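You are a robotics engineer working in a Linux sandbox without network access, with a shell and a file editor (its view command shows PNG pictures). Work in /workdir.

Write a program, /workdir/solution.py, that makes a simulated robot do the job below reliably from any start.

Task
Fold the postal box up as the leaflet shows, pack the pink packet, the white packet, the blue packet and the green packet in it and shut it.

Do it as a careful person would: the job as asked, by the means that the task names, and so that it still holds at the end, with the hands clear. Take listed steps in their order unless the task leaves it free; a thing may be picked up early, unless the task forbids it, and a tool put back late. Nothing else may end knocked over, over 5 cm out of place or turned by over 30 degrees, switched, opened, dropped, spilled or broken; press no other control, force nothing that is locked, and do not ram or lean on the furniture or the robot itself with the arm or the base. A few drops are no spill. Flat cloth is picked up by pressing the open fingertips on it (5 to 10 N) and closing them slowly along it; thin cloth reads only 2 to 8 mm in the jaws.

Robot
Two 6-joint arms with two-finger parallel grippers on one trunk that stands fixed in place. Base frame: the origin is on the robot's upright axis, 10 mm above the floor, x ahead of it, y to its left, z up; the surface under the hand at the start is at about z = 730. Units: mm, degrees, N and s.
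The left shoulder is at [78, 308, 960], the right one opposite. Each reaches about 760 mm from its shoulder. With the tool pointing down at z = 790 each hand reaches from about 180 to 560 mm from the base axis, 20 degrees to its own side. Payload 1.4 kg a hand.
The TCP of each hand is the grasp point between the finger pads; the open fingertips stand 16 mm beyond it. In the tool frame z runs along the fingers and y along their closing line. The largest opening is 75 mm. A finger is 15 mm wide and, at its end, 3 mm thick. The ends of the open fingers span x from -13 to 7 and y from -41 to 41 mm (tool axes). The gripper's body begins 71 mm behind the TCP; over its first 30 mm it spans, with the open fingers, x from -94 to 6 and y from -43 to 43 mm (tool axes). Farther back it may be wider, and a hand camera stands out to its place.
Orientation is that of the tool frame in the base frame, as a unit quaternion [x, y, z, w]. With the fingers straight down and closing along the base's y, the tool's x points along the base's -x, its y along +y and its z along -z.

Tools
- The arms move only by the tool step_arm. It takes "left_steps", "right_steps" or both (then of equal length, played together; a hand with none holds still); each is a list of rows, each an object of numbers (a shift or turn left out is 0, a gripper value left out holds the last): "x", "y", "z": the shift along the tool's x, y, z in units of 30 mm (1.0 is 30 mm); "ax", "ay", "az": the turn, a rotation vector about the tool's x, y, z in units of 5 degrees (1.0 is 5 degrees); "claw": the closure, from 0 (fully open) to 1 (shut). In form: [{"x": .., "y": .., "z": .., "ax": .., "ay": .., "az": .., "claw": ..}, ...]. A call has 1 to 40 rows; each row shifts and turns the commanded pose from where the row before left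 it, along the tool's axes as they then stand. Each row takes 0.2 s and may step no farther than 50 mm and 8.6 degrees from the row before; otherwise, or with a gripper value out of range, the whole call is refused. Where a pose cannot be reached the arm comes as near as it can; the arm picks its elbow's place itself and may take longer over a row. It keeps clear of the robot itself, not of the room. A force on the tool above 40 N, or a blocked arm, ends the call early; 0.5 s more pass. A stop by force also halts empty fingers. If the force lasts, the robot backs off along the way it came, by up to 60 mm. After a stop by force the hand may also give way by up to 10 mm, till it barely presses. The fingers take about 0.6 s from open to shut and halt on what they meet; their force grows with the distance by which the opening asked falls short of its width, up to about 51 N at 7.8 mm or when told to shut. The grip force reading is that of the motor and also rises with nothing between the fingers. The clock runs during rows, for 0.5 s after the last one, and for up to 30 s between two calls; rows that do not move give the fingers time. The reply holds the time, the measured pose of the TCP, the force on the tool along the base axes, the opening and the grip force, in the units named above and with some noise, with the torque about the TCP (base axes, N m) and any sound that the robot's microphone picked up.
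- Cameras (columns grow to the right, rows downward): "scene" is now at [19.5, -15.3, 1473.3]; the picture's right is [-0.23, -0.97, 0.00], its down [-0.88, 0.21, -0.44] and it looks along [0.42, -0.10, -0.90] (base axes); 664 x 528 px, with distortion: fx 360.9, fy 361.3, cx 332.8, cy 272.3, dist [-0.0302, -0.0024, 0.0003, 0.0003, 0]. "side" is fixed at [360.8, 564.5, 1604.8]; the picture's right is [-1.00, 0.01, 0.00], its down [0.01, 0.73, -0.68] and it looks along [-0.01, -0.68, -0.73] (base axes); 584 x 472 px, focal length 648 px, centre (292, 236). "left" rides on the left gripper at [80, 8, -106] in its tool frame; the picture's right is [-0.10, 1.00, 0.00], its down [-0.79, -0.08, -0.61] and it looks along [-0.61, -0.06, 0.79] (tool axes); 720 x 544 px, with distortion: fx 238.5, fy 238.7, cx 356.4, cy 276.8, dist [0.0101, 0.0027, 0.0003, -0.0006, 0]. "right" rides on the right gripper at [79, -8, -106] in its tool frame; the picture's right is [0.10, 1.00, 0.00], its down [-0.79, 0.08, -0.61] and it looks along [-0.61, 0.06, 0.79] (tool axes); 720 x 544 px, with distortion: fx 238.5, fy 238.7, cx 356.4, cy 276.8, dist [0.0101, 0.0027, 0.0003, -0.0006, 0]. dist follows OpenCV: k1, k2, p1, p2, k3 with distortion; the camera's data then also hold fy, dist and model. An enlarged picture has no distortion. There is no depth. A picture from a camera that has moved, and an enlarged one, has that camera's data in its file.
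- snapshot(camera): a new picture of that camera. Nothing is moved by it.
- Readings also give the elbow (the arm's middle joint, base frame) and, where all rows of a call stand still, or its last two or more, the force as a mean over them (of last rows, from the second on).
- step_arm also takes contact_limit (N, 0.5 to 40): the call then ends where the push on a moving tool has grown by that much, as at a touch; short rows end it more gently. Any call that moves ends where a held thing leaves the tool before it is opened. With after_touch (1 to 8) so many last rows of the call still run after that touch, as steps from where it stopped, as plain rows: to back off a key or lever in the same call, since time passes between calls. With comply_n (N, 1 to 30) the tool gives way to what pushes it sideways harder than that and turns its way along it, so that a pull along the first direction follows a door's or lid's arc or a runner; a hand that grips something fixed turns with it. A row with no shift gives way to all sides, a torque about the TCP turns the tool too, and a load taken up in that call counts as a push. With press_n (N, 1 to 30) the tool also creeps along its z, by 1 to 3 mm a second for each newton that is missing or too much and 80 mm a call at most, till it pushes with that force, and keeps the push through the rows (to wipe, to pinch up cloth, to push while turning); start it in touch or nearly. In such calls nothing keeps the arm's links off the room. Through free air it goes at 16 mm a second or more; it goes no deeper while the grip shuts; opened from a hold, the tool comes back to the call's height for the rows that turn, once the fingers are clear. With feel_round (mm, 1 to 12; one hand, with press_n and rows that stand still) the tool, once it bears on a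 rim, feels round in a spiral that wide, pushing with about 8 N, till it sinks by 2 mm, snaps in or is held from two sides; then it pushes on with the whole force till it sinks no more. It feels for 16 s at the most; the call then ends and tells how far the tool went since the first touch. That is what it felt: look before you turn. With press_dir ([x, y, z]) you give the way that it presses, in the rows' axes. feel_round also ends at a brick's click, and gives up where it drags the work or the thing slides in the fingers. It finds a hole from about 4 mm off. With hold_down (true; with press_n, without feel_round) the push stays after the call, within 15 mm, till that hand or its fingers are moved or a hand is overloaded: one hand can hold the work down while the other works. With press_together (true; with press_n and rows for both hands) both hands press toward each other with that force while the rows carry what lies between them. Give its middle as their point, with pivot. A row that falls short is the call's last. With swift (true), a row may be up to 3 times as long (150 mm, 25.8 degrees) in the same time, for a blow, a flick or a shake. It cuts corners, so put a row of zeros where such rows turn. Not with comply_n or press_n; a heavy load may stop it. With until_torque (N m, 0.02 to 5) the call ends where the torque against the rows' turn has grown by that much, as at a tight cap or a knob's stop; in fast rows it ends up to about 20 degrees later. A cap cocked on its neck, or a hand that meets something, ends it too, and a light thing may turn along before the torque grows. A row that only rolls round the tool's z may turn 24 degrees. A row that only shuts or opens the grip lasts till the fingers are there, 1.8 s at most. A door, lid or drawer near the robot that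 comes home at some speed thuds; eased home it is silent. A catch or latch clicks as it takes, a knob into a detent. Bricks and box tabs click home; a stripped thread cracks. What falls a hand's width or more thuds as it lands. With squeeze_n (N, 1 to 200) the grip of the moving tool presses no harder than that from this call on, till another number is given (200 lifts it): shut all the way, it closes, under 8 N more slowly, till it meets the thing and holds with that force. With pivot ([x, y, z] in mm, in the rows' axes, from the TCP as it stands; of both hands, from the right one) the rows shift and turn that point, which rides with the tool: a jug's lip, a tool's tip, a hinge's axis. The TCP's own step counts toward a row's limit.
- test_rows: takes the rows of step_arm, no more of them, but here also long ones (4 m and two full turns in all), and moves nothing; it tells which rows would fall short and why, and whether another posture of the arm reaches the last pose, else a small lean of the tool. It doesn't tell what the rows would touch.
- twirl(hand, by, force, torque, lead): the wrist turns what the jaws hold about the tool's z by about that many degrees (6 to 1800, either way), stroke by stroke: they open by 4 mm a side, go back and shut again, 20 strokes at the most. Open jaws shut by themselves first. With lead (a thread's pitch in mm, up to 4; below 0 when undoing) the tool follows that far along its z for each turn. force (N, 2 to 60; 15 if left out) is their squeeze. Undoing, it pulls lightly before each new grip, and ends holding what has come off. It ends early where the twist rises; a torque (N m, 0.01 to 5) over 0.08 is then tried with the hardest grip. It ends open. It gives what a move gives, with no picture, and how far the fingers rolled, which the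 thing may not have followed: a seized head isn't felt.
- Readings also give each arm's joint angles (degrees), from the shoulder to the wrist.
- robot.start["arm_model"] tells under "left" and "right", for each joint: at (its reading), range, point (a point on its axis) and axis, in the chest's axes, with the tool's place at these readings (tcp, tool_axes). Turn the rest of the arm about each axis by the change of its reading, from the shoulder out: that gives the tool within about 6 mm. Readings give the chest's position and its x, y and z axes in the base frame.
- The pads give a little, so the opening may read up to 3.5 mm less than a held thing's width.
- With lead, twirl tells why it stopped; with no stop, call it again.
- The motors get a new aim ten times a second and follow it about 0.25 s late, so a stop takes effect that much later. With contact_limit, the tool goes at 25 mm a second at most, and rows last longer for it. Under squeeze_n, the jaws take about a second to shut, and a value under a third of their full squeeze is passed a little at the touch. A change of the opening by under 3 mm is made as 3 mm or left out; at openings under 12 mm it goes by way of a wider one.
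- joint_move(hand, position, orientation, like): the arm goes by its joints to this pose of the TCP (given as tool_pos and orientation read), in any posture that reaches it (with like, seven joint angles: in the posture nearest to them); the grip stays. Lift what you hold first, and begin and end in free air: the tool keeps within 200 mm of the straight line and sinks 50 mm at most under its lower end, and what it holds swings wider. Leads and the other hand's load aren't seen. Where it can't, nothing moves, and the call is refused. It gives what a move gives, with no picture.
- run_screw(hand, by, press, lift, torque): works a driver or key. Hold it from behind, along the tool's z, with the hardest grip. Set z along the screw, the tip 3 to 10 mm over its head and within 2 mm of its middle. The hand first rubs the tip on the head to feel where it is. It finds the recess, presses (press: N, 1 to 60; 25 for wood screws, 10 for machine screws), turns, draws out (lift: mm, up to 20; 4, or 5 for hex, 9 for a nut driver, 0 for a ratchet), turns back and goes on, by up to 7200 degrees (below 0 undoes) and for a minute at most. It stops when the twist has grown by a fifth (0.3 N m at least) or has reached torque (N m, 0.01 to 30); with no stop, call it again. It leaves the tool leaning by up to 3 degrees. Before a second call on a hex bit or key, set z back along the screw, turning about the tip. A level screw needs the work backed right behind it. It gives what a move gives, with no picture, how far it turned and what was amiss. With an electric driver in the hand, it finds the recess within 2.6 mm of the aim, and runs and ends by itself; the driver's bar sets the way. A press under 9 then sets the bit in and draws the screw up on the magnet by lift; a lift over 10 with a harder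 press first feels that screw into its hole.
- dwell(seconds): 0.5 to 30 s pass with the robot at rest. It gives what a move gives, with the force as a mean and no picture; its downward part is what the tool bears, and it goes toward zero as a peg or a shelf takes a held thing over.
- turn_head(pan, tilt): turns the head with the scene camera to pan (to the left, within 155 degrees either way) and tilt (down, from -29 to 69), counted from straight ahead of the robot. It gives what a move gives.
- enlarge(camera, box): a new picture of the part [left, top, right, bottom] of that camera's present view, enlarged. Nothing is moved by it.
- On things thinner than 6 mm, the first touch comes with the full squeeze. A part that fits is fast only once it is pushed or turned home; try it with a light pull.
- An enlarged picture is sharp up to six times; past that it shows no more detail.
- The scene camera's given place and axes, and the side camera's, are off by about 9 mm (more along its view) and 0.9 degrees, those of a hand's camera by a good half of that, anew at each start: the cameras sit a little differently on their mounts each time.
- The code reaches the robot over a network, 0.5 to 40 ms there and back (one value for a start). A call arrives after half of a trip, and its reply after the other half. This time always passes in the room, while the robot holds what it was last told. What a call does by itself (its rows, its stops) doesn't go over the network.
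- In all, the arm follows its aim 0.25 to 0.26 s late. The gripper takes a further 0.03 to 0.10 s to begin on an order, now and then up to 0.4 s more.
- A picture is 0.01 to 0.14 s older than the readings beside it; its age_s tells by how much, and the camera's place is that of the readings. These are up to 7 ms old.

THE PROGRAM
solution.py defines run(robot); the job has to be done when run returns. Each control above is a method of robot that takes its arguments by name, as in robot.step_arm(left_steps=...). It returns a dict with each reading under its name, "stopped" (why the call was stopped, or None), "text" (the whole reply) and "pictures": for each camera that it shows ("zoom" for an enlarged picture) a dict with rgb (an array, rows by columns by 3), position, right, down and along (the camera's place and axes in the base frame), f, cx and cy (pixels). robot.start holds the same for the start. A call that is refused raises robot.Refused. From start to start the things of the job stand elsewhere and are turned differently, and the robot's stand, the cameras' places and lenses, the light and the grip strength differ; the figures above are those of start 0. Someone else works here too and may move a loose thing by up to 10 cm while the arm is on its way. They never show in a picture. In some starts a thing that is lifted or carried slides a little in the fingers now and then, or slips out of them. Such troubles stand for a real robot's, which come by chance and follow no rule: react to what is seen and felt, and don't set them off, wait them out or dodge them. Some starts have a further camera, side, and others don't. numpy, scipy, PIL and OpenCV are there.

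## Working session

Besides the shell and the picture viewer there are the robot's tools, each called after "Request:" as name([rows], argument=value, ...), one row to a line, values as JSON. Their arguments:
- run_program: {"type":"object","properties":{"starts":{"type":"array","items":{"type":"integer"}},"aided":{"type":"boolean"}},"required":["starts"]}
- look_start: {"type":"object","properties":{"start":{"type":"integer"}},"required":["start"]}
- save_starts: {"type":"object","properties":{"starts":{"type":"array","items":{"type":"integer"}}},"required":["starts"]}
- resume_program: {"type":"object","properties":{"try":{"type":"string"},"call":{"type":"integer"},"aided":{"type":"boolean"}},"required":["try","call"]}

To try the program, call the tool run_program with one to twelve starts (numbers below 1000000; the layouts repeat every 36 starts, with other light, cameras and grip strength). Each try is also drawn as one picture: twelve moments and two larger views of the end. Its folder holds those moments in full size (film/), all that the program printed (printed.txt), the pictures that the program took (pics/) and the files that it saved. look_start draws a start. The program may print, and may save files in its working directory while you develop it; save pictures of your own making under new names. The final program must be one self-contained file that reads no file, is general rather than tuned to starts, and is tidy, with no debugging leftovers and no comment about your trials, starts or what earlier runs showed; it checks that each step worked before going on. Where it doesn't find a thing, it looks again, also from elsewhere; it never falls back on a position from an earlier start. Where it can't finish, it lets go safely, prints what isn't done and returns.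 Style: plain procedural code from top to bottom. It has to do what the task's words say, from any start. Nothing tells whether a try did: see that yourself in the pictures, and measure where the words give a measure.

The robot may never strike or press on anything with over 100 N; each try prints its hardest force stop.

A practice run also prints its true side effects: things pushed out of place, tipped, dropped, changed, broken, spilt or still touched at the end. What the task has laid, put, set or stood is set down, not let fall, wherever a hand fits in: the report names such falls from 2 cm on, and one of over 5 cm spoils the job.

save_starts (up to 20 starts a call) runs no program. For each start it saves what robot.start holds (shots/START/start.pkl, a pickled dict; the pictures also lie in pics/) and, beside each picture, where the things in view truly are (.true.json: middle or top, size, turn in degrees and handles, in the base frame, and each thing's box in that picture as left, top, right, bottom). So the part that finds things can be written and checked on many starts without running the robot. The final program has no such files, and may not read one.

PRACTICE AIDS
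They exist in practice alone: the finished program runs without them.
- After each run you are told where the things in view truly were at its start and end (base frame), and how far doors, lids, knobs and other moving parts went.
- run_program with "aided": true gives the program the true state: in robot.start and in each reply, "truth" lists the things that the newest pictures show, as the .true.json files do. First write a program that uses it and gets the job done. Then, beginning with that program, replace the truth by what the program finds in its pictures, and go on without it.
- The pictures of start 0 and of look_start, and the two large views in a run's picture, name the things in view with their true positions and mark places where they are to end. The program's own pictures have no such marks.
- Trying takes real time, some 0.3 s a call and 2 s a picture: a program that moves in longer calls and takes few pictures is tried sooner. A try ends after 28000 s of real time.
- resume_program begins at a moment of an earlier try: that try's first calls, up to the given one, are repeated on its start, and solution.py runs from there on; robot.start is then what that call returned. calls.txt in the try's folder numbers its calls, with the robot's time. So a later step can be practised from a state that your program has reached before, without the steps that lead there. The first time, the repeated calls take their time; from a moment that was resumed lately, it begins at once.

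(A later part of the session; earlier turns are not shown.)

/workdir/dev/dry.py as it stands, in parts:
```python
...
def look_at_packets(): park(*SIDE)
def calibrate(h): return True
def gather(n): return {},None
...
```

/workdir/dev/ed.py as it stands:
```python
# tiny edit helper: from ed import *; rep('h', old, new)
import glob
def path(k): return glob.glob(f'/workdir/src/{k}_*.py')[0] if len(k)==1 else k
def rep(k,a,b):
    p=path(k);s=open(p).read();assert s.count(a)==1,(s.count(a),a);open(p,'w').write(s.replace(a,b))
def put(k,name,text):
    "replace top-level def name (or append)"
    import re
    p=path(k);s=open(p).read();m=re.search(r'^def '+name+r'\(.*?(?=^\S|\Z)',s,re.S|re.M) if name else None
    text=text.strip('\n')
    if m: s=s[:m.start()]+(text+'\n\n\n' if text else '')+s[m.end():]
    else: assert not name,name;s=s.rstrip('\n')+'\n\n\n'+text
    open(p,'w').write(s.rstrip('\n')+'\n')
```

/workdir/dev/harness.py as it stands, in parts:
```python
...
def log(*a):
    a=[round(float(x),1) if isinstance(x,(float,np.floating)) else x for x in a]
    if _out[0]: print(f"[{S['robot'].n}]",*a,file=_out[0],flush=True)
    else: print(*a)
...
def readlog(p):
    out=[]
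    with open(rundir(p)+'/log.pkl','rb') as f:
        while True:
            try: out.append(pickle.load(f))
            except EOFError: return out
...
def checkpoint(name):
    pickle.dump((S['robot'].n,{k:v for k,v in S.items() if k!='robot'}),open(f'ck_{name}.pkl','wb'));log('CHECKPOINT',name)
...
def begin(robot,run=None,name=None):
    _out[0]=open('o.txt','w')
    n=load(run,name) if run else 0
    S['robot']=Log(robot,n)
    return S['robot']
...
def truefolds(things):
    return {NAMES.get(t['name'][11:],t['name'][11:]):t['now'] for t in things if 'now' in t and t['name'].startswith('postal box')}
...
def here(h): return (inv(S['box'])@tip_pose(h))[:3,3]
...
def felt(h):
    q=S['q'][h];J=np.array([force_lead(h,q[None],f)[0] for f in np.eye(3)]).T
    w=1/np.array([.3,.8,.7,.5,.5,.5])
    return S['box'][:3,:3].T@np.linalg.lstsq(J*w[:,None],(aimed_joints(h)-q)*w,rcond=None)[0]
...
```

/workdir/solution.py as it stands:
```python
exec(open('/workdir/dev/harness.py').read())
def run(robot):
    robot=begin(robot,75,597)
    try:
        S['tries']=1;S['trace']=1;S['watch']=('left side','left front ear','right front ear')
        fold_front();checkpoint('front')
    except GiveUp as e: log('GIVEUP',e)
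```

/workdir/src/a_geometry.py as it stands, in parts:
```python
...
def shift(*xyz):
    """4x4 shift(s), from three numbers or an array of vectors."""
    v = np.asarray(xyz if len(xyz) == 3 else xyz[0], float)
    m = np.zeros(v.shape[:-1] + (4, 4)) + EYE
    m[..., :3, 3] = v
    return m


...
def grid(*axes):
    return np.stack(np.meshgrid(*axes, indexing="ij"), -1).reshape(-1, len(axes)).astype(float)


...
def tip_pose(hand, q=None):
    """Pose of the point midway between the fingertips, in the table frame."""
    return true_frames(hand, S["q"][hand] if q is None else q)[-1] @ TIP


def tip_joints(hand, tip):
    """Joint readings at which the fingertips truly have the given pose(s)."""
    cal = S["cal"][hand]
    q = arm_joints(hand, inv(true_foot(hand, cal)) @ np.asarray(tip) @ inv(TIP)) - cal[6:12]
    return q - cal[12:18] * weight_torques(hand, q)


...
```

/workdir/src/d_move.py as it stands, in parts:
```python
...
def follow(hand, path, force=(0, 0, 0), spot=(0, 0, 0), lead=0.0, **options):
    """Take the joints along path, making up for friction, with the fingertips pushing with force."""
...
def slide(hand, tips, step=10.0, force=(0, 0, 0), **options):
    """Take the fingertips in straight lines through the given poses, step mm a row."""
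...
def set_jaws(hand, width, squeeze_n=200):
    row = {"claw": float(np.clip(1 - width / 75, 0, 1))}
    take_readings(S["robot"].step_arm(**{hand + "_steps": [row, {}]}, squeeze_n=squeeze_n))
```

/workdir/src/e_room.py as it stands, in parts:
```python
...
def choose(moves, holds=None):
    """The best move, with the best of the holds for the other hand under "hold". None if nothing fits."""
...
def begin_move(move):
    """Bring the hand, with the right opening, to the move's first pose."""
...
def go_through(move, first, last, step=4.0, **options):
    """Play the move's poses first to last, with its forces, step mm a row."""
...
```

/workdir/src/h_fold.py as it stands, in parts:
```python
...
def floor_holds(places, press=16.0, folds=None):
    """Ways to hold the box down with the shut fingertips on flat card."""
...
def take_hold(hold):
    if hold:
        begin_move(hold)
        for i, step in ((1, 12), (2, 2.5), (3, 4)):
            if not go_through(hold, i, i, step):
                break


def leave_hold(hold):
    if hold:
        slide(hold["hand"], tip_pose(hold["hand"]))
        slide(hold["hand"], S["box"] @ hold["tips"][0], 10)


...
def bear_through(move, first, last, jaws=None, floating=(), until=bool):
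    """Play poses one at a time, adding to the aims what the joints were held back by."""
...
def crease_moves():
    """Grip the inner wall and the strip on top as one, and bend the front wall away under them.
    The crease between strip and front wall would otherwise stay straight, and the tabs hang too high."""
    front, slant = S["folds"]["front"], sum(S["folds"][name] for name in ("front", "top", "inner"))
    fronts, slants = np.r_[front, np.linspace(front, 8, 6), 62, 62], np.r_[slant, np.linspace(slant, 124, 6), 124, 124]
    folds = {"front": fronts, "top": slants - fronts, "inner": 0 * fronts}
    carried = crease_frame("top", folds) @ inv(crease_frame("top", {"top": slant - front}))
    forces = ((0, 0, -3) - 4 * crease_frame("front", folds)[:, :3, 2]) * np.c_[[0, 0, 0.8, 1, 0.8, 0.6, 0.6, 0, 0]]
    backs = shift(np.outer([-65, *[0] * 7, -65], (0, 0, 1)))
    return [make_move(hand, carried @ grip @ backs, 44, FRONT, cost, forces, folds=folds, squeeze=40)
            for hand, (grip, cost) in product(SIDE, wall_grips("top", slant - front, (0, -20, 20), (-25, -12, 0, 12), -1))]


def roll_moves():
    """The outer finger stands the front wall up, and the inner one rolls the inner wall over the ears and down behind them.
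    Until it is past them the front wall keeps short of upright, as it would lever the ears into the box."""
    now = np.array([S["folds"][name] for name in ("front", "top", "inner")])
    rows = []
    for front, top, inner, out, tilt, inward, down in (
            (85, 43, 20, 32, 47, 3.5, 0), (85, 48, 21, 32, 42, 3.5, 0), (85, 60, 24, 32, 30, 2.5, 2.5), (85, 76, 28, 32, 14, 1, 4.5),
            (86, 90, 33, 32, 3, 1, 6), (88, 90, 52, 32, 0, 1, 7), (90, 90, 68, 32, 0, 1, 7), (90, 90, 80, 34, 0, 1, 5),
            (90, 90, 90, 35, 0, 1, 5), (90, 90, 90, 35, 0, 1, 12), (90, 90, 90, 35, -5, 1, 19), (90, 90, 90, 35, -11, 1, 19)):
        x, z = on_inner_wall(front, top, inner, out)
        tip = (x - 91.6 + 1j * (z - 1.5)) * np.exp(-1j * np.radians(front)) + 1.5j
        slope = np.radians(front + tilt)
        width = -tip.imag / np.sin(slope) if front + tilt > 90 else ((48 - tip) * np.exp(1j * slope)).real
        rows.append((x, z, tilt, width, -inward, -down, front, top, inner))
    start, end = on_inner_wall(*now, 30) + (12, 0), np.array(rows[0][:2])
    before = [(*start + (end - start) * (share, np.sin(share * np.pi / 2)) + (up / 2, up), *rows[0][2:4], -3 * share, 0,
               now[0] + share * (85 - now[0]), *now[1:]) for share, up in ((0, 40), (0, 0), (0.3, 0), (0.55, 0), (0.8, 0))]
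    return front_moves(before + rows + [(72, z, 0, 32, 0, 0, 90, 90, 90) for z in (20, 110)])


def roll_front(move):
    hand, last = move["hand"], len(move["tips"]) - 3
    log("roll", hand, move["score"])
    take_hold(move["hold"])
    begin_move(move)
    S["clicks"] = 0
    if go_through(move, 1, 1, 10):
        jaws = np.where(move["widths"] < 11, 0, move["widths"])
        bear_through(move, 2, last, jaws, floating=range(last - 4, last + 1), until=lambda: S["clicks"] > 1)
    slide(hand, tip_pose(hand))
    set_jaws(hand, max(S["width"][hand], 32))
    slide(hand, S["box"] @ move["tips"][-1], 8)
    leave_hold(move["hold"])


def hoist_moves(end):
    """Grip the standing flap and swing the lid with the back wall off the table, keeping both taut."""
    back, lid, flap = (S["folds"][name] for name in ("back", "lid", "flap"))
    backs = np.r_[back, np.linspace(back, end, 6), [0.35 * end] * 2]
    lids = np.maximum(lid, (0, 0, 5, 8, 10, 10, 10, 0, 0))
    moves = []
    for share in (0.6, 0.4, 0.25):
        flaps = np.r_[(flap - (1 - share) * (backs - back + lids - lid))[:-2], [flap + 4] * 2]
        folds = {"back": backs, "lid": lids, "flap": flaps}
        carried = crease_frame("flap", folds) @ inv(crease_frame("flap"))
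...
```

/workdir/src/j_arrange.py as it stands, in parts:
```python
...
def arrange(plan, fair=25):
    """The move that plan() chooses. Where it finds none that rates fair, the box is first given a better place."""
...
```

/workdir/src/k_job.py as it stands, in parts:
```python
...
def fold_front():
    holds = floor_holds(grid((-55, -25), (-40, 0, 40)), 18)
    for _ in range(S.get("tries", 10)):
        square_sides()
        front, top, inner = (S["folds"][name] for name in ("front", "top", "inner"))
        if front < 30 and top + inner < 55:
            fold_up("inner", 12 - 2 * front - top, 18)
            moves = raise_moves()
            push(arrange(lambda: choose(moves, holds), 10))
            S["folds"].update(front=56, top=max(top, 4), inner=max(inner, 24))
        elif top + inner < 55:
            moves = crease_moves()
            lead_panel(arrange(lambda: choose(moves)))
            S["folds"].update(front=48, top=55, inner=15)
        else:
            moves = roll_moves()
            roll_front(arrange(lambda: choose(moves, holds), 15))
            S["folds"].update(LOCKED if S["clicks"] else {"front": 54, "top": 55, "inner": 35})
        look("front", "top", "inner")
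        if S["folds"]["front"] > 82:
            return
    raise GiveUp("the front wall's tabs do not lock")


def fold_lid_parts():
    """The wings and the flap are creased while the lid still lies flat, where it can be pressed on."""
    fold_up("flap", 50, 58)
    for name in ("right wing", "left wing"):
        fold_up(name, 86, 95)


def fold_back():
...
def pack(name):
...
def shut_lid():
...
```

Request:
resume_program(try="075_start25", call=597, aided=true)

```text
start 25: the program ran to its end; ended at 1199 s after 32 calls; force stops 0; side effects: none; picture: runs/077_start25/film.png
truly, at the start (base frame, mm): postal box middle [399.0, -1.0, 736.0], turned 151.0 degrees; packet middle [579.0, 335.0, 748.0], turned -2.0 degrees; postal box inside top [398.0, -2.0, 738.0], turned 151.0 degrees; packet middle [517.0, 255.0, 744.0], turned 3.0 degrees; packet middle [587.0, 162.0, 745.0], turned -153.0 degrees; packet middle [694.0, 255.0, 749.0], turned -61.0 degrees; postal box back wall middle [344.0, -103.0, 736.0], turned to -0.0 degrees (shut 90.0, open 0.0); postal box right back ear middle [229.0, -40.0, 736.0], turned to 0.0 degrees (shut 90.0, open 0.0); postal box lid middle [291.0, -200.0, 736.0], turned to 0.0 degrees (shut 90.0, open 0.0); postal box right side middle [284.0, 61.0, 736.0], turned to 0.0 degrees (shut 90.0, open 0.0); postal box right lid wing middle [183.0, -145.0, 736.0], turned to 0.0 degrees (shut 90.0, open 0.0); postal box left back ear middle [459.0, -164.0, 736.0], turned to 0.0 degrees (shut 90.0, open 0.0); postal box left side middle [514.0, -63.0, 736.0], turned to 0.0 degrees (shut 90.0, open 0.0); postal box right front ear middle [340.0, 165.0, 736.0], turned to -0.0 degrees (shut 90.0, open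 0.0); postal box left lid wing middle [395.0, -260.0, 736.0], turned to 0.0 degrees (shut 90.0, open 0.0); postal box front wall middle [454.0, 101.0, 736.0], turned to -0.0 degrees (shut 90.0, open 0.0)
truly, at the end (base frame, mm): postal box middle [407.0, 34.0, 736.0], turned 163.0 degrees; packet middle [579.0, 335.0, 748.0], turned -2.0 degrees; postal box inside top [407.0, 33.0, 738.0], turned 163.0 degrees; packet middle [483.0, 356.0, 744.0], turned 10.0 degrees; packet middle [535.0, 438.0, 745.0], turned -161.0 degrees; packet middle [694.0, 255.0, 749.0], turned -61.0 degrees; plywood divider middle [93.0, -647.0, 793.0], turned -127.0 degrees; plywood divider middle [71.0, -677.0, 793.0], turned -127.0 degrees; postal box lid flap middle [310.0, -283.0, 736.0], turned to 0.1 degrees (shut 90.0, open 0.0); plywood divider middle [48.0, -708.0, 793.0], turned -127.0 degrees; plywood divider middle [25.0, -738.0, 793.0], turned -127.0 degrees; divider holder middle [48.0, -708.0, 747.0], turned -127.0 degrees
truly, parts that move: postal box back wall turns from 90 (shut) to 0 (open) degrees: -0 at the start, -0 to -0 on the way, -0 at the end; postal box right back ear turns from 90 (shut) to 0 (open) degrees: 0 at the start, 0 to 85.7 on the way, 85.7 at the end; postal box lid turns from 90 (shut) to 0 (open) degrees: 0 at the start, 0 to 0 on the way, 0 at the end; postal box right side turns from 90 (shut) to 0 (open) degrees: 0 at the start, 0 to 78.8 on the way, 78.7 at the end; postal box right lid wing turns from 90 (shut) to 0 (open) degrees: 0 at the start, 0 to 0 on the way, 0 at the end; postal box left back ear turns from 90 (shut) to 0 (open) degrees: 0 at the start, 0 to 82.4 on the way, 82.4 at the end; postal box left side turns from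 90 (shut) to 0 (open) degrees: 0 at the start, 0 to 80.5 on the way, 80.5 at the end; postal box right front ear turns from 90 (shut) to 0 (open) degrees: -0 at the start, -0 to 81.7 on the way, 81.6 at the end
```

```bash
cd /workdir && dev/o 125 | sed 's/ | box.*//; s/front //; s/top //; s/inner //'
```

```text
/workdir/runs/077_start25
[597] roll left 45.5
[605] 2 60/49 49/49 21/21 LS 80 LFE 82 RFE 82 | err -5 0 -1 | F 0 -0 0 w 0 40
[606] 3 69/49 49/49 21/21 LS 80 LFE 82 RFE 82 | err -2 1 -0 | F -0 -0 0 w 0 40
[607] 4 78/49 49/49 21/21 LS 80 LFE 82 RFE 82 | err -3 1 1 | F -0 -0 -0 w 0 40
[609] 5 85/49 43/49 20/21 LS 80 LFE 82 RFE 82 | err -5 2 3 | F -0 -1 -0 w 0 40
[610] 6 85/49 48/49 21/21 LS 80 LFE 82 RFE 82 | err -3 -1 0 | F 0 -0 -0 w 0 39
[611] 7 85/49 60/49 24/21 LS 80 LFE 82 RFE 82 | err 8 3 -8 | F -0 -0 -0 w 0 40
[612] 8 85/49 76/49 28/21 LS 80 LFE 82 RFE 82 | err 9 -1 -5 | F -0 -0 -2 w 0 39
[613] 9 86/39 90/46 33/20 LS 80 LFE 82 RFE 82 | err -1 6 -5 | F 0 -0 -4 w 36 0
[614] 10 88/38 90/46 52/20 LS 80 LFE 82 RFE 82 | err 0 -1 -4 | F -0 -1 -2 w 30 0
[615] 11 90/38 90/46 68/20 LS 80 LFE 82 RFE 82 | err 1 1 -1 | F 0 -1 -0 w 22 0
[616] 12 90/38 90/46 80/20 LS 80 LFE 82 RFE 82 | err -0 0 0 | F 0 -0 -2 w 16 0
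[617] 13 90/38 90/46 90/20 LS 80 LFE 82 RFE 82 | err -1 -3 5 | F -0 -0 -1 w 0 41
[618] 14 90/38 90/46 90/20 LS 80 LFE 82 RFE 82 | err 2 10 -10 | F 0 -0 -5 w 0 42
[619] 15 90/38 90/46 90/20 LS 80 LFE 82 RFE 82 | err -6 10 -10 | F 1 -0 -5 w 13 0
[620] 16 90/38 90/46 90/20 LS 80 LFE 82 RFE 82 | err -8 10 -11 | F 1 -2 -10 w 16 0
[621] 16 90/38 90/46 90/20 LS 80 LFE 82 RFE 82 | err -6 8 -10 | F 3 -4 -8 w 16 0
[629] look [398.  38.  72.] err [ 0.3 -1.  -0.6] 0.96 0.85 38/38 46/46 20/20
[629] GIVEUP the wall's tabs do not lock
```

```bash
cd /workdir/dev && python3 - <<'E'
from ed import *
rep('h','width = -tip.imag','width = tip.imag')
rep('h','(90, 90, 90, 35, -5, 1, 19), (90, 90, 90, 35, -11, 1, 19))','(90, 90, 90, 35, 0, 1, 19))')
rep('h','floating=range(last - 4, last + 1)','floating=range(last - 3, last + 1)')
E
cd ..; time python3 dev/dry.py 9000 | grep -o "w [0-9]*" | xargs
```

```text
w 46 w 46 w 46 w 46 w 45 w 43 w 40 w 36 w 30 w 22 w 16 w 2 w 2 w 2 w 2
real	0m1.378s
user	0m1.288s
sys	0m0.292s
```

Request:
resume_program(try="075_start25", call=597, aided=true)

```text
start 25: the program ran to its end; ended at 1190 s after 25 calls; force stops 0; side effects: none; picture: runs/078_start25/film.png
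truly, at the start (base frame, mm): postal box middle [399.0, -1.0, 736.0], turned 151.0 degrees; packet middle [579.0, 335.0, 748.0], turned -2.0 degrees; postal box inside top [398.0, -2.0, 738.0], turned 151.0 degrees; packet middle [517.0, 255.0, 744.0], turned 3.0 degrees; packet middle [587.0, 162.0, 745.0], turned -153.0 degrees; packet middle [694.0, 255.0, 749.0], turned -61.0 degrees; postal box back wall middle [344.0, -103.0, 736.0], turned to -0.0 degrees (shut 90.0, open 0.0); postal box right back ear middle [229.0, -40.0, 736.0], turned to 0.0 degrees (shut 90.0, open 0.0); postal box lid middle [291.0, -200.0, 736.0], turned to 0.0 degrees (shut 90.0, open 0.0); postal box right side middle [284.0, 61.0, 736.0], turned to 0.0 degrees (shut 90.0, open 0.0); postal box right lid wing middle [183.0, -145.0, 736.0], turned to 0.0 degrees (shut 90.0, open 0.0); postal box left back ear middle [459.0, -164.0, 736.0], turned to 0.0 degrees (shut 90.0, open 0.0); postal box left side middle [514.0, -63.0, 736.0], turned to 0.0 degrees (shut 90.0, open 0.0); postal box right front ear middle [340.0, 165.0, 736.0], turned to -0.0 degrees (shut 90.0, open 0.0); postal box left lid wing middle [395.0, -260.0, 736.0], turned to 0.0 degrees (shut 90.0, open 0.0); postal box front wall middle [454.0, 101.0, 736.0], turned to -0.0 degrees (shut 90.0, open 0.0)
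truly, at the end (base frame, mm): postal box middle [406.0, 33.0, 736.0], turned 163.0 degrees; packet middle [579.0, 335.0, 748.0], turned -2.0 degrees; postal box inside top [406.0, 32.0, 738.0], turned 163.0 degrees; packet middle [483.0, 356.0, 744.0], turned 10.0 degrees; packet middle [535.0, 438.0, 745.0], turned -161.0 degrees; packet middle [694.0, 255.0, 749.0], turned -61.0 degrees; plywood divider middle [93.0, -647.0, 793.0], turned -127.0 degrees; plywood divider middle [71.0, -677.0, 793.0], turned -127.0 degrees; postal box lid flap middle [310.0, -285.0, 736.0], turned to 0.1 degrees (shut 90.0, open 0.0); plywood divider middle [48.0, -708.0, 793.0], turned -127.0 degrees; plywood divider middle [25.0, -738.0, 793.0], turned -127.0 degrees; divider holder middle [48.0, -708.0, 747.0], turned -127.0 degrees
truly, parts that move: postal box back wall turns from 90 (shut) to 0 (open) degrees: -0 at the start, -0 to -0 on the way, 0 at the end; postal box right back ear turns from 90 (shut) to 0 (open) degrees: 0 at the start, 0 to 85.7 on the way, 85.7 at the end; postal box lid turns from 90 (shut) to 0 (open) degrees: 0 at the start, 0 to 0 on the way, -0 at the end; postal box right side turns from 90 (shut) to 0 (open) degrees: 0 at the start, 0 to 90.3 on the way, 78.8 at the end; postal box right lid wing turns from 90 (shut) to 0 (open) degrees: 0 at the start, 0 to 0 on the way, 0 at the end; postal box left back ear turns from 90 (shut) to 0 (open) degrees: 0 at the start, 0 to 82.4 on the way, 82.4 at the end; postal box left side turns from 90 (shut) to 0 (open) degrees: 0 at the start, 0 to 90.3 on the way, 80.5 at the end; postal box right front ear turns from 90 (shut) to 0 (open) degrees: -0 at the start, -0 to 106.3 on the way, 81.7 at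 the end
```

```bash
cd /workdir && dev/o 125 | sed 's/ | box.*//; s/front //; s/top //; s/inner //'
```

```text
/workdir/runs/078_start25
[597] roll left 49.8
[605] 2 60/56 49/55 21/21 LS 80 LFE 82 RFE 82 | err -2 0 -3 | F -1 -0 0 w 46 0
[606] 3 69/62 49/55 21/21 LS 80 LFE 83 RFE 82 | err -2 1 1 | F -1 -0 -1 w 46 0
[607] 4 78/70 49/54 21/21 LS 79 LFE 85 RFE 84 | err -0 0 2 | F -2 -1 -1 w 46 0
[609] 5 85/85 43/46 20/21 LS 79 LFE 92 RFE 94 | err 1 0 3 | F -4 -1 -2 w 46 1
[610] 6 85/88 48/45 21/20 LS 79 LFE 96 RFE 98 | err -2 -1 2 | F -4 -1 -2 w 46 1
[611] 7 85/92 60/51 24/26 LS 81 LFE 103 RFE 106 | err -3 -1 1 | F -2 -1 -5 w 43 0
[612] 8 85/91 76/55 28/33 LS 83 LFE 102 RFE 106 | err 1 -1 8 | F -0 -1 -7 w 40 1
[613] 9 86/91 90/58 33/40 LS 86 LFE 103 RFE 106 | err -2 -1 14 | F -0 -4 -18 w 36 0
[614] 10 88/90 90/97 52/56 LS 90 LFE 91 RFE 91 | err -1 3 -22 | F 1 -1 -10 w 30 1
[622] look [397.  37.  73.] err [ 0.2 -1.  -0.5] 0.96 0.79 51/51 55/55 29/29
[622] GIVEUP the wall's tabs do not lock
```

```bash
cd /workdir/dev && python3 - <<'E'
from ed import *
rep('h','''            (85, 43, 20, 32, 47, 3.5, 0), (85, 48, 21, 32, 42, 3.5, 0), (85, 60, 24, 32, 30, 2.5, 2.5), (85, 76, 28, 32, 14, 1, 4.5),
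            (86, 90, 33, 32, 3, 1, 6), (88, 90, 52, 32, 0, 1, 7), (90, 90, 68, 32, 0, 1, 7), (90, 90, 80, 34, 0, 1, 5),
            (90, 90, 90, 35, 0, 1, 5),''','''            (81, 45, 20, 32, 47, 3.5, 0), (82, 48, 21, 32, 42, 3, 0), (83, 58, 27, 32, 30, 2, 3), (84, 64, 38, 32, 16, 1, 7),
            (85, 70, 50, 32, 5, 0, 11), (87, 85, 52, 32, 0, 0, 12), (90, 90, 66, 32, 0, 1, 4), (90, 90, 80, 32, 0, 1, 2),
            (90, 90, 90, 32, 0, 1, 2),''')
rep('h','floating=range(last - 3, last + 1)','floating=range(last - 6, last + 1)')
E
cd ..; time python3 dev/dry.py 9000 | grep -o "w [0-9]*" | xargs
```

```text
w 44 w 44 w 44 w 44 w 43 w 42 w 40 w 36 w 32 w 23 w 15 w 2 w 2 w 2 w 2
real	0m1.454s
user	0m1.310s
sys	0m0.305s
```

Request:
resume_program(try="075_start25", call=597, aided=true)

```text
start 25: the program ran to its end; ended at 1199 s after 32 calls; force stops 0; side effects: none; picture: runs/079_start25/film.png
truly, at the start (base frame, mm): postal box middle [399.0, -1.0, 736.0], turned 151.0 degrees; packet middle [579.0, 335.0, 748.0], turned -2.0 degrees; postal box inside top [398.0, -2.0, 738.0], turned 151.0 degrees; packet middle [517.0, 255.0, 744.0], turned 3.0 degrees; packet middle [587.0, 162.0, 745.0], turned -153.0 degrees; packet middle [694.0, 255.0, 749.0], turned -61.0 degrees; postal box back wall middle [344.0, -103.0, 736.0], turned to -0.0 degrees (shut 90.0, open 0.0); postal box right back ear middle [229.0, -40.0, 736.0], turned to 0.0 degrees (shut 90.0, open 0.0); postal box lid middle [291.0, -200.0, 736.0], turned to 0.0 degrees (shut 90.0, open 0.0); postal box right side middle [284.0, 61.0, 736.0], turned to 0.0 degrees (shut 90.0, open 0.0); postal box right lid wing middle [183.0, -145.0, 736.0], turned to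 0.0 degrees (shut 90.0, open 0.0); postal box left back ear middle [459.0, -164.0, 736.0], turned to 0.0 degrees (shut 90.0, open 0.0); postal box left side middle [514.0, -63.0, 736.0], turned to 0.0 degrees (shut 90.0, open 0.0); postal box right front ear middle [340.0, 165.0, 736.0], turned to -0.0 degrees (shut 90.0, open 0.0); postal box left lid wing middle [395.0, -260.0, 736.0], turned to 0.0 degrees (shut 90.0, open 0.0); postal box front wall middle [454.0, 101.0, 736.0], turned to -0.0 degrees (shut 90.0, open 0.0)
truly, at the end (base frame, mm): postal box middle [406.0, 33.0, 736.0], turned 163.0 degrees; packet middle [579.0, 335.0, 748.0], turned -2.0 degrees; postal box inside top [406.0, 31.0, 738.0], turned 163.0 degrees; packet middle [483.0, 356.0, 744.0], turned 10.0 degrees; packet middle [535.0, 438.0, 745.0], turned -161.0 degrees; packet middle [694.0, 255.0, 749.0], turned -61.0 degrees; plywood divider middle [93.0, -647.0, 793.0], turned -127.0 degrees; plywood divider middle [71.0, -677.0, 793.0], turned -127.0 degrees; postal box lid flap middle [309.0, -285.0, 736.0], turned to 0.1 degrees (shut 90.0, open 0.0); plywood divider middle [48.0, -708.0, 793.0], turned -127.0 degrees; plywood divider middle [25.0, -738.0, 793.0], turned -127.0 degrees; divider holder middle [48.0, -708.0, 747.0], turned -127.0 degrees
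truly, parts that move: postal box back wall turns from 90 (shut) to 0 (open) degrees: -0 at the start, -0 to -0 on the way, -0 at the end; postal box right back ear turns from 90 (shut) to 0 (open) degrees: 0 at the start, 0 to 85.7 on the way, 85.7 at the end; postal box lid turns from 90 (shut) to 0 (open) degrees: 0 at the start, 0 to 0 on the way, 0 at the end; postal box right side turns from 90 (shut) to 0 (open) degrees: 0 at the start, 0 to 90 on the way, 82.7 at the end; postal box right lid wing turns from 90 (shut) to 0 (open) degrees: 0 at the start, 0 to 0 on the way, 0 at the end; postal box left back ear turns from 90 (shut) to 0 (open) degrees: 0 at the start, 0 to 82.4 on the way, 82.4 at the end; postal box left side turns from 90 (shut) to 0 (open) degrees: 0 at the start, 0 to 90 on the way, 82.9 at the end; postal box right front ear turns from 90 (shut) to 0 (open) degrees: -0 at the start, -0 to 106.5 on the way, 83.5 at the end
```

```bash
cd /workdir && dev/o 125 | sed 's/ | box.*//; s/front //; s/top //; s/inner //'
```

```text
/workdir/runs/079_start25
[597] roll left 49.8
[605] 2 60/55 49/53 21/21 LS 80 LFE 82 RFE 82 | err -3 1 -2 | F -1 -0 0 w 44 0
[606] 3 69/62 49/53 21/21 LS 80 LFE 83 RFE 82 | err -2 1 0 | F -1 -1 -1 w 44 0
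[607] 4 78/69 49/54 21/21 LS 79 LFE 84 RFE 84 | err -0 0 1 | F -2 -0 -2 w 44 0
[609] 5 81/82 45/48 20/21 LS 79 LFE 88 RFE 90 | err -0 0 2 | F -3 -1 -1 w 44 1
[610] 6 82/84 48/48 21/21 LS 79 LFE 91 RFE 93 | err -1 -0 0 | F -2 -0 -1 w 44 0
[611] 7 83/87 58/52 27/27 LS 81 LFE 97 RFE 99 | err -1 0 2 | F -1 -1 -5 w 44 0
[612] 8 84/91 64/62 38/32 LS 85 LFE 103 RFE 106 | err -2 -0 1 | F 1 -1 -8 w 40 1
[614] 9 85/88 70/96 50/42 LS 90 LFE 90 RFE 90 | err 2 5 -18 | F 2 0 -6 w 37 2
[615] 10 87/88 85/97 52/47 LS 90 LFE 90 RFE 90 | err 1 5 -10 | F 2 -1 -7 w 32 1
[616] 11 90/89 90/97 66/60 LS 90 LFE 90 RFE 90 | err 3 4 -1 | F 0 -3 -6 w 23 4
[617] 12 90/89 90/83 80/81  RFE 90 | err -1 4 1 | F -0 -4 -8 w 18 19
[618] 13 90/90 90/70 90/110 LS 88 LFE 90 RFE 90 | err 1 4 2 | F 1 -5 -10 w 9 36
[619] 14 90/90 90/70 90/110 LS 88 LFE 90 RFE 90 | err 1 5 4 | F -1 -5 -21 w 9 36
[620] 15 90/90 90/70 90/110 LS 88 LFE 90 RFE 90 | err 1 5 3 | F -1 -5 -27 w 9 36
[621] 15 90/90 90/71 90/109 LS 88 LFE 90 RFE 90 | err 0 5 4 | F -1 -6 -27 w 9 36
[629] look [397.  37.  72.] err [-0.2 -0.8 -0.6] 0.96 0.87 51/51 51/51 60/60
[629] GIVEUP the wall's tabs do not lock
```

```bash
cd /workdir && cat > dev/t.py <<'E'
exec(open('/workdir/dev/harness.py').read())
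for r in (39,):
    for n,c,k,x in readlog(r):
        f=truefolds(x.get('truth') or []);v=[f.get(a,np.nan) for a in ('front','top','inner')]
        if c=='step_arm' and 'left_steps' in k: print(n,*v,x['left_width'],round(x['left_finger_force']),round(x['left_ft_force'][2]),x['text'].count('click') or '',end=' | ')
        if 'click' in x['text']: print([l for l in x['text'].split('\n') if 'click' in l])
for n,c,k,x in readlog(79):
    f=truefolds(x.get('truth') or []);v=[f.get(a,np.nan) for a in ('front','top','inner')]
    if 616<n<625: print(n,*v,x['left_width'],round(x['left_finger_force']),round(x['left_ft_force'][2]),end=' | ')
E
python3 dev/t.py; grep -l click runs/*/o.txt | xargs
```

```text
506 87.8 41.0 93.0 24.4 2 1  | 507 88.0 43.4 94.0 24.6 3 5  | 508 88.5 43.2 101.3 21.8 7 8  | 509 88.5 45.0 102.8 20.7 26 17  | 510 88.8 49.0 105.6 17.6 22 19  | 511 89.1 53.5 108.3 14.6 24 20  | 513 89.5 58.8 111.5 11.6 53 20  | 514 89.9 66.8 111.8 9.8 44 21  | 515 90.0 68.8 111.2 8.7 38 20  | 516 90.0 68.8 111.2 8.7 38 19  | 517 90.0 68.3 111.7 8.6 38 1  | 519 88.7 59.8 101.6 16.0 2 0  | 520 89.3 60.7 108.0 16.2 3 2  | 521 90.5 63.2 116.4 9.1 10 1  | 527 90.4 63.1 116.6 9.0 10 4  | 529 90.4 63.1 116.6 9.1 9 3  | 531 90.4 63.1 116.6 9.0 9 5  | 533 90.4 63.1 116.6 9.0 9 4  | 535 90.5 63.1 116.5 9.0 9 9  | 537 90.4 63.2 116.4 9.0 9 12  | 539 90.4 63.8 115.9 9.0 9 19  | 541 90.3 66.6 113.3 9.1 10 22  | 543 90.4 73.8 106.5 9.2 10 27  | 545 90.4 79.6 100.9 9.2 11 31 2 | ['heard: click, click']
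547 90.4 79.9 100.6 9.2 11 34  | 549 90.3 80.9 99.5 9.2 10 2  | 552 89.6 80.9 99.5 9.4 11 5  | 554 89.5 79.4 99.6 32.2 0 0  | 556 89.5 79.4 99.6 32.2 0 -2  | 558 nan nan nan 32.2 0 -4  | 617 89.4 83.1 81.2 17.7 19 9 | 618 90.0 69.9 110.1 8.6 36 8 | 619 90.0 70.2 109.9 8.6 36 21 | 620 90.0 70.4 109.7 8.6 36 25 | 621 89.9 71.0 109.1 8.6 36 27 | 622 89.9 71.2 108.9 8.6 36 0 | 623 89.8 69.7 108.5 31.6 0 0 | 624 89.8 69.7 108.4 31.6 0 -1 | runs/039_start25/o.txt
```

```bash
cd /workdir; cat > solution.py <<'E'
exec(open('/workdir/dev/harness.py').read())
def run(robot):
    robot=begin(robot,75,597)
    move=choose(roll_moves(),floor_holds(grid((-55, -25), (-40, 0, 40)), 18))
    hand, last = move["hand"], len(move["tips"]) - 3
    take_hold(move["hold"]);begin_move(move);go_through(move, 1, 1, 10)
    bear_through(move, 2, last-3, floating=range(last - 6, last + 1))
    S['move']=move;checkpoint('hooked')
    def say(m): log(m,*[robot.folds.get(k,0) for k in ('front','top','inner')],here(hand),felt(hand)[2],S['width'][hand],S['reply'][hand+'_finger_force'])
    say('hooked')
    tip=S['box']@move['tips'][last]
    slide(hand,shift(0,0,10)@S['box']@move['tips'][last-3],3);say('up')
    for sq in (14,20,26):
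        slide(hand,shift(0,0,10)@tip,3,jaws=0,squeeze_n=sq);set_jaws(hand,0,sq);say(sq)
        if S['width'][hand]<10.5: break
    set_jaws(hand,0,12);say('relax')
    for f in (6,12,17,22,26):
        follow(hand,[tip_joints(hand,shift(0,0,here(hand)[2]-tip[2,3])@tip)],(0,0,-f));say(f)
        if here(hand)[2]<8: break
E
python3 dev/dry.py 200
```

```text
2 -5.8 25.7] -6.0 2.3 0
[624] 12 0 0 0 [88.2 -5.8 25.7] -12.0 2.3 0
[625] 17 0 0 0 [88.2 -5.8 25.7] -17.0 2.3 0
[626] 22 0 0 0 [88.2 -5.8 25.7] -22.0 2.3 0
[627] 26 0 0 0 [88.2 -5.8 25.7] -26.0 2.3 0
 dry time 0.9
```

Request:
resume_program(try="075_start25", call=597, aided=true)

```text
start 25: the program ran to its end; ended at 1199 s after 38 calls; force stops 0; side effects: post box is still touched; post box front is still touched; post box inner is still touched; picture: runs/080_start25/film.png
truly, at the start (base frame, mm): postal box middle [399.0, -1.0, 736.0], turned 151.0 degrees; packet middle [579.0, 335.0, 748.0], turned -2.0 degrees; postal box inside top [398.0, -2.0, 738.0], turned 151.0 degrees; packet middle [517.0, 255.0, 744.0], turned 3.0 degrees; packet middle [587.0, 162.0, 745.0], turned -153.0 degrees; packet middle [694.0, 255.0, 749.0], turned -61.0 degrees; postal box back wall middle [344.0, -103.0, 736.0], turned to -0.0 degrees (shut 90.0, open 0.0); postal box right back ear middle [229.0, -40.0, 736.0], turned to 0.0 degrees (shut 90.0, open 0.0); postal box lid middle [291.0, -200.0, 736.0], turned to 0.0 degrees (shut 90.0, open 0.0); postal box right side middle [284.0, 61.0, 736.0], turned to 0.0 degrees (shut 90.0, open 0.0); postal box right lid wing middle [183.0, -145.0, 736.0], turned to 0.0 degrees (shut 90.0, open 0.0); postal box left back ear middle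 [459.0, -164.0, 736.0], turned to 0.0 degrees (shut 90.0, open 0.0); postal box left side middle [514.0, -63.0, 736.0], turned to 0.0 degrees (shut 90.0, open 0.0); postal box right front ear middle [340.0, 165.0, 736.0], turned to -0.0 degrees (shut 90.0, open 0.0); postal box left lid wing middle [395.0, -260.0, 736.0], turned to 0.0 degrees (shut 90.0, open 0.0); postal box front wall middle [454.0, 101.0, 736.0], turned to -0.0 degrees (shut 90.0, open 0.0)
truly, at the end (base frame, mm): postal box middle [411.0, 31.0, 736.0], turned 162.0 degrees; packet middle [579.0, 335.0, 748.0], turned -2.0 degrees; postal box inside top [411.0, 29.0, 738.0], turned 162.0 degrees; packet middle [483.0, 356.0, 744.0], turned 10.0 degrees; packet middle [535.0, 438.0, 745.0], turned -161.0 degrees; packet middle [694.0, 255.0, 749.0], turned -61.0 degrees; postal box inner wall middle [436.0, 108.0, 763.0], turned to 94.0 degrees (shut 90.0, open 0.0); postal box front wall middle [439.0, 119.0, 760.0], turned to 88.9 degrees (shut 90.0, open 0.0); postal box wall top middle [438.0, 116.0, 785.0], turned to 75.8 degrees (shut 90.0, open 0.0); postal box back wall middle [376.0, -80.0, 736.0], turned to 0.0 degrees (shut 90.0, open 0.0); postal box right front ear middle [363.0, 139.0, 761.0], turned to 89.6 degrees (shut 90.0, open 0.0); postal box left front ear middle [512.0, 92.0, 761.0], turned to 89.6 degrees (shut 90.0, open 0.0); postal box right back ear middle [307.0, -31.0, 761.0], turned to 85.7 degrees (shut 90.0, open 0.0); postal box left back ear middle [460.0, -81.0, 761.0], turned to 82.4 degrees (shut 90.0, open 0.0); postal box right side middle [309.0, 63.0, 760.0], turned to 88.3 degrees (shut 90.0, open 0.0); postal box left side middle [513.0, -2.0, 760.0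], turned to 88.3 degrees (shut 90.0, open 0.0)
truly, parts that move: postal box back wall turns from 90 (shut) to 0 (open) degrees: -0 at the start, -0 to 0.5 on the way, 0 at the end; postal box right back ear turns from 90 (shut) to 0 (open) degrees: 0 at the start, 0 to 85.7 on the way, 85.7 at the end; postal box lid turns from 90 (shut) to 0 (open) degrees: 0 at the start, 0 to 0 on the way, -0 at the end; postal box right side turns from 90 (shut) to 0 (open) degrees: 0 at the start, 0 to 90 on the way, 88.3 at the end; postal box right lid wing turns from 90 (shut) to 0 (open) degrees: 0 at the start, 0 to 0 on the way, 0 at the end; postal box left back ear turns from 90 (shut) to 0 (open) degrees: 0 at the start, 0 to 82.4 on the way, 82.4 at the end; postal box left side turns from 90 (shut) to 0 (open) degrees: 0 at the start, 0 to 90 on the way, 88.3 at the end; postal box right front ear turns from 90 (shut) to 0 (open) degrees: -0 at the start, -0 to 106.5 on the way, 89.6 at the end
```

```bash
cd /workdir && dev/o 125
```

```text
/workdir/runs/080_start25
[616] STOPPED stopped in row 3 (left hand): the held thing left the tool
[618] STOPPED stopped in row 1 (left hand): the held thing left the tool
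[622] CHECKPOINT hooked
[622] hooked 89.0 84.1 80.2 [84.4 -8.4 20.9] -4.0 17.8 22.5
[623] up 88.7 81.7 84.3 [84.6 -8.5 22.9] 6.6 16.9 17.8
[625] 14 88.7 81.2 85.1 [87.2 -8.5 21.1] -0.9 16.6 17.1
[627] 20 88.7 80.9 85.7 [85.2 -8.7 21.7] 5.2 16.6 16.6
[629] 26 89.4 75.7 93.3 [87.1 -8.9 21.8] 5.0 15.0 23.1
[630] relax 89.3 75.7 93.5 [87.2 -8.9 21.9] 5.0 15.0 11.5
[631] 6 89.1 75.9 93.5 [86.8 -8.  20.8] -4.3 15.0 11.7
[632] 12 89.0 76.0 93.5 [87.5 -7.5 20.2] -10.9 15.0 11.4
[633] 17 88.9 76.0 93.5 [86.9 -7.1 19.8] -16.6 15.0 11.6
[634] 22 88.9 76.1 93.6 [87.9 -6.1 17.8] -19.4 15.2 12.7
[635] 26 88.9 75.8 94.0 [87.  -4.4  8.5] -23.3 16.6 14.1
```

```bash
cd /workdir; cat > solution.py <<'E'
exec(open('/workdir/dev/harness.py').read())
def run(robot):
    robot=begin(robot,80,'hooked')
    move=S['move']
    hand, last = move["hand"], len(move["tips"]) - 3
    def say(m): log(m,*[robot.folds.get(k,0) for k in ('front','top','inner')],here(hand).round(),round(felt(hand)[2]),S['width'][hand],round(S['reply'][hand+'_finger_force']))
    tip=S['box']@move['tips'][last]
    slide(hand,shift(0,0,-5)@tip,3,jaws=0,squeeze_n=200);say('pinch')
    for sq in (12,20):
        set_jaws(hand,0,7);say('relax')
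        slide(hand,shift(0,0,20)@tip,4,force=(0,0,6));say('up')
        slide(hand,shift(0,0,20)@tip,4);set_jaws(hand,0,sq);say(sq)
        for f in (8,14,19,24,28):
            follow(hand,[tip_joints(hand,shift(0,0,here(hand)[2]-tip[2,3])@tip)],(0,0,-f));say(f)
            if here(hand)[2]<12 or S['clicks']: break
        if S['clicks']: break
E
python3 dev/dry.py 100
```

```text
8. -6. 36.] -19 2.3 0
[640] 24 0 0 0 [88. -6. 36.] -24 2.3 0
[641] 28 0 0 0 [88. -6. 36.] -28 2.3 0
 dry time 0.1
```

Request:
resume_program(try="080_start25", call=622, aided=true)

```text
start 25: the program ran to its end; ended at 1192 s after 7 calls; force stops 0; side effects: post box is still touched; post box front is still touched; post box inner is still touched; picture: runs/081_start25/film.png
truly, at the start (base frame, mm): postal box middle [399.0, -1.0, 736.0], turned 151.0 degrees; packet middle [579.0, 335.0, 748.0], turned -2.0 degrees; postal box inside top [398.0, -2.0, 738.0], turned 151.0 degrees; packet middle [517.0, 255.0, 744.0], turned 3.0 degrees; packet middle [587.0, 162.0, 745.0], turned -153.0 degrees; packet middle [694.0, 255.0, 749.0], turned -61.0 degrees; postal box back wall middle [344.0, -103.0, 736.0], turned to -0.0 degrees (shut 90.0, open 0.0); postal box right back ear middle [229.0, -40.0, 736.0], turned to 0.0 degrees (shut 90.0, open 0.0); postal box lid middle [291.0, -200.0, 736.0], turned to 0.0 degrees (shut 90.0, open 0.0); postal box right side middle [284.0, 61.0, 736.0], turned to 0.0 degrees (shut 90.0, open 0.0); postal box right lid wing middle [183.0, -145.0, 736.0], turned to 0.0 degrees (shut 90.0, open 0.0); postal box left back ear middle [459.0, -164.0, 736.0], turned to 0.0 degrees (shut 90.0, open 0.0); postal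 box left side middle [514.0, -63.0, 736.0], turned to 0.0 degrees (shut 90.0, open 0.0); postal box right front ear middle [340.0, 165.0, 736.0], turned to -0.0 degrees (shut 90.0, open 0.0); postal box left lid wing middle [395.0, -260.0, 736.0], turned to 0.0 degrees (shut 90.0, open 0.0); postal box front wall middle [454.0, 101.0, 736.0], turned to -0.0 degrees (shut 90.0, open 0.0)
truly, at the end (base frame, mm): postal box middle [411.0, 32.0, 736.0], turned 163.0 degrees; packet middle [579.0, 335.0, 748.0], turned -2.0 degrees; postal box inside top [410.0, 30.0, 738.0], turned 163.0 degrees; packet middle [483.0, 356.0, 744.0], turned 10.0 degrees; packet middle [535.0, 438.0, 745.0], turned -161.0 degrees; packet middle [694.0, 255.0, 749.0], turned -61.0 degrees; postal box inner wall middle [436.0, 113.0, 762.0], turned to 99.8 degrees (shut 90.0, open 0.0); postal box front wall middle [438.0, 120.0, 760.0], turned to 89.6 degrees (shut 90.0, open 0.0); postal box wall top middle [437.0, 116.0, 785.0], turned to 80.6 degrees (shut 90.0, open 0.0); postal box back wall middle [376.0, -79.0, 736.0], turned to 0.0 degrees (shut 90.0, open 0.0); postal box right front ear middle [362.0, 139.0, 761.0], turned to 89.6 degrees (shut 90.0, open 0.0); postal box left front ear middle [511.0, 93.0, 761.0], turned to 89.6 degrees (shut 90.0, open 0.0); postal box right back ear middle [307.0, -31.0, 761.0], turned to 85.7 degrees (shut 90.0, open 0.0); postal box left back ear middle [460.0, -79.0, 761.0], turned to 82.4 degrees (shut 90.0, open 0.0); postal box right side middle [308.0, 63.0, 760.0], turned to 88.7 degrees (shut 90.0, open 0.0); postal box left side middle [513.0, 0.0, 760.0], turned to 88.7 degrees (shut 90.0, open 0.0)
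truly, parts that move: postal box back wall turns from 90 (shut) to 0 (open) degrees: -0 at the start, -0 to 3.1 on the way, 0 at the end; postal box right back ear turns from 90 (shut) to 0 (open) degrees: 0 at the start, 0 to 85.7 on the way, 85.7 at the end; postal box lid turns from 90 (shut) to 0 (open) degrees: 0 at the start, 0 to 0 on the way, -0 at the end; postal box right side turns from 90 (shut) to 0 (open) degrees: 0 at the start, 0 to 90 on the way, 88.7 at the end; postal box right lid wing turns from 90 (shut) to 0 (open) degrees: 0 at the start, 0 to 0 on the way, 0 at the end; postal box left back ear turns from 90 (shut) to 0 (open) degrees: 0 at the start, 0 to 82.4 on the way, 82.4 at the end; postal box left side turns from 90 (shut) to 0 (open) degrees: 0 at the start, 0 to 90 on the way, 88.7 at the end; postal box right front ear turns from 90 (shut) to 0 (open) degrees: -0 at the start, -0 to 106.5 on the way, 89.6 at the end
```

```bash
cd /workdir && dev/o 125
```

```text
/workdir/runs/081_start25
[623] pinch 89.8 69.6 108.9 [88. -8. 20.] -8 9.4 51
[624] relax 89.7 76.0 104.3 [89. -8. 20.] -7 9.4 8
[625] up 89.7 76.3 103.6 [89. -8. 31.] 12 9.8 11
[627] 12 89.7 76.4 103.6 [88. -7. 31.] 6 9.8 11
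[628] 8 89.7 77.9 102.5 [91. -6. 21.] -2 9.4 9
[629] TEXT heard: click, click
[629] 14 89.6 80.6 99.8 [89. -5. 16.] -13 9.6 10
```

```bash
cd /workdir/dev && python3 - <<'E'
from ed import *
rep('h','''(90, 90, 66, 32, 0, 1, 4), (90, 90, 80, 32, 0, 1, 2),
            (90, 90, 90, 32, 0, 1, 2), (90, 90, 90, 35, 0, 1, 12), (90, 90, 90, 35, 0, 1, 19)):''','''(90, 90, 66, 38, 0, 1, 5), (90, 90, 80, 38, 0, 1, 5),
            (90, 90, 90, 38, 0, 1, 3)):''')
put('h','roll_front','''def roll_front(move):
    """Gives whether the tabs clicked. They sink into their slots when the fingers stroke down the wall with a light squeeze."""
    hand, last = move["hand"], len(move["tips"]) - 3
    log("roll", hand, move["score"])
    take_hold(move["hold"])
    begin_move(move)
    S["clicks"] = 0
    if go_through(move, 1, 1, 10) and bear_through(move, 2, last, floating=range(last - 4, last + 1)):
        low = S["box"] @ move["tips"][last]
        for squeeze in (12, 16, 20, 14, 24, 18):
            set_jaws(hand, 0)
            if S["clicks"] > 1 or not 6 < S["width"][hand] < 20:
                break
            set_jaws(hand, 0, squeeze_n=7)
            slide(hand, shift(0, 0, 26) @ low, 4, (0, 0, 6))
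            slide(hand, shift(0, 0, 26) @ low, jaws=0, squeeze_n=squeeze)
            slide(hand, low, 3, (0, 0, -squeeze))
            log("stroke", squeeze, S["width"][hand], tip_pose(hand)[2, 3], S["robot"].folds.get("top"))
    slide(hand, tip_pose(hand))
    set_jaws(hand, max(S["width"][hand], 32))
    slide(hand, S["box"] @ move["tips"][-1], 8)
    leave_hold(move["hold"])
    return S["clicks"] > 0
''')
rep('k','''            roll_front(arrange(lambda: choose(moves, holds), 15))
            S["folds"].update(LOCKED if S["clicks"] else {"front": 54, "top": 55, "inner": 35})''','''            locked = roll_front(arrange(lambda: choose(moves, holds), 15))
            S["folds"].update(LOCKED if locked else {"front": 51, "top": 52, "inner": 40})''')
rep('h','folds=folds, squeeze=40)','folds=folds, squeeze=200)')
rep('h','(-25, -12, 0, 12), -1))]','(-25, -12, 0, 12), -3.5))]')
E
cd ..; cat > solution.py <<'E'
exec(open('/workdir/dev/harness.py').read())
def run(robot):
    robot=begin(robot,75,556)
    try:
        S['tries']=2;S['trace']=1;S['watch']=('right front ear',)
        fold_front();checkpoint('front');S['trace']=0
        fold_lid_parts();checkpoint('parts')
        fold_back();checkpoint('back')
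        for n in PACKETS: pack(n)
        checkpoint('packed')
        shut_lid();checkpoint('shut')
    except GiveUp as e: log('GIVEUP',e)
E
time python3 dev/dry.py 19000 | grep -v -e nan -e land | cut -c1-100 | tail -32
```

```text
[556] lead left 51.1
[572] roll left 42.1
[601] GIVEUP the front wall's tabs do not lock
 dry time 1.0
real	0m1.549s
user	0m1.417s
sys	0m0.279s
```

```bash
cd /workdir && sed -i 's/^def calibrate(h): return True/def calibrate(h): return True\n_rf=roll_front\ndef roll_front(m): _rf(m);return True/' dev/dry.py && time python3 dev/dry.py 39000 | grep -v -e nan -e land | cut -c1-100 | tail -42
```

```text
[556] lead left 51.1
[572] roll left 42.1
[601] CHECKPOINT front
[601] lift right 58.1
[616] lift right 58.1
[631] nip right 58.1
[650] place [570.  70.  36.] 48.1 2 overhang -186.0
[650] tow [400.7  47.4  73. ] ('left', array([570.,  70.,  36.]), 50) []
[659] lift right 59.8
[674] lift right 59.8
[689] nip right 59.8
[708] nip right 59.8
[727] lift right 30.5
[742] lift right 35.9
[757] nip right 45.1
[776] nip right 59.8
[795] CHECKPOINT parts
[795] lead right 23.9
[820] push right 3.3
[843] CHECKPOINT back
 dry time 4.3Traceback (most recent call last):
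  File "/workdir/dev/dry.py", line 38, in <module>
    try: run(Fake())
         ~~~^^^^^^^^
  File "<string>", line 9, in run
  File "/workdir/src/k_job.py", line 125, in pack
    carry_packet(arrange(lambda: choose(carry_moves(name, slots)), 10))
                 ~~~~~~~^^^^^^^^^^^^^^^^^^^^^^^^^^^^^^^^^^^^^^^^^^^^^^
  File "/workdir/src/j_arrange.py", line 115, in arrange
    goal, rating = best_place(plan)
                   ~~~~~~~~~~^^^^^^
  File "/workdir/src/j_arrange.py", line 50, in best_place
    move = plan()
  File "/workdir/src/k_job.py", line 125, in <lambda>
    carry_packet(arrange(lambda: choose(carry_moves(name, slots)), 10))
                                        ~~~~~~~~~~~^^^^^^^^^^^^^
  File "/workdir/src/i_pack.py", line 12, in carry_moves
    start = inv(S["box"]) @ S["packets"][name]
                            ~~~~~~~~~~~~^^^^^^
KeyError: 'blue'

real	0m4.705s
user	0m4.621s
sys	0m0.280s
```

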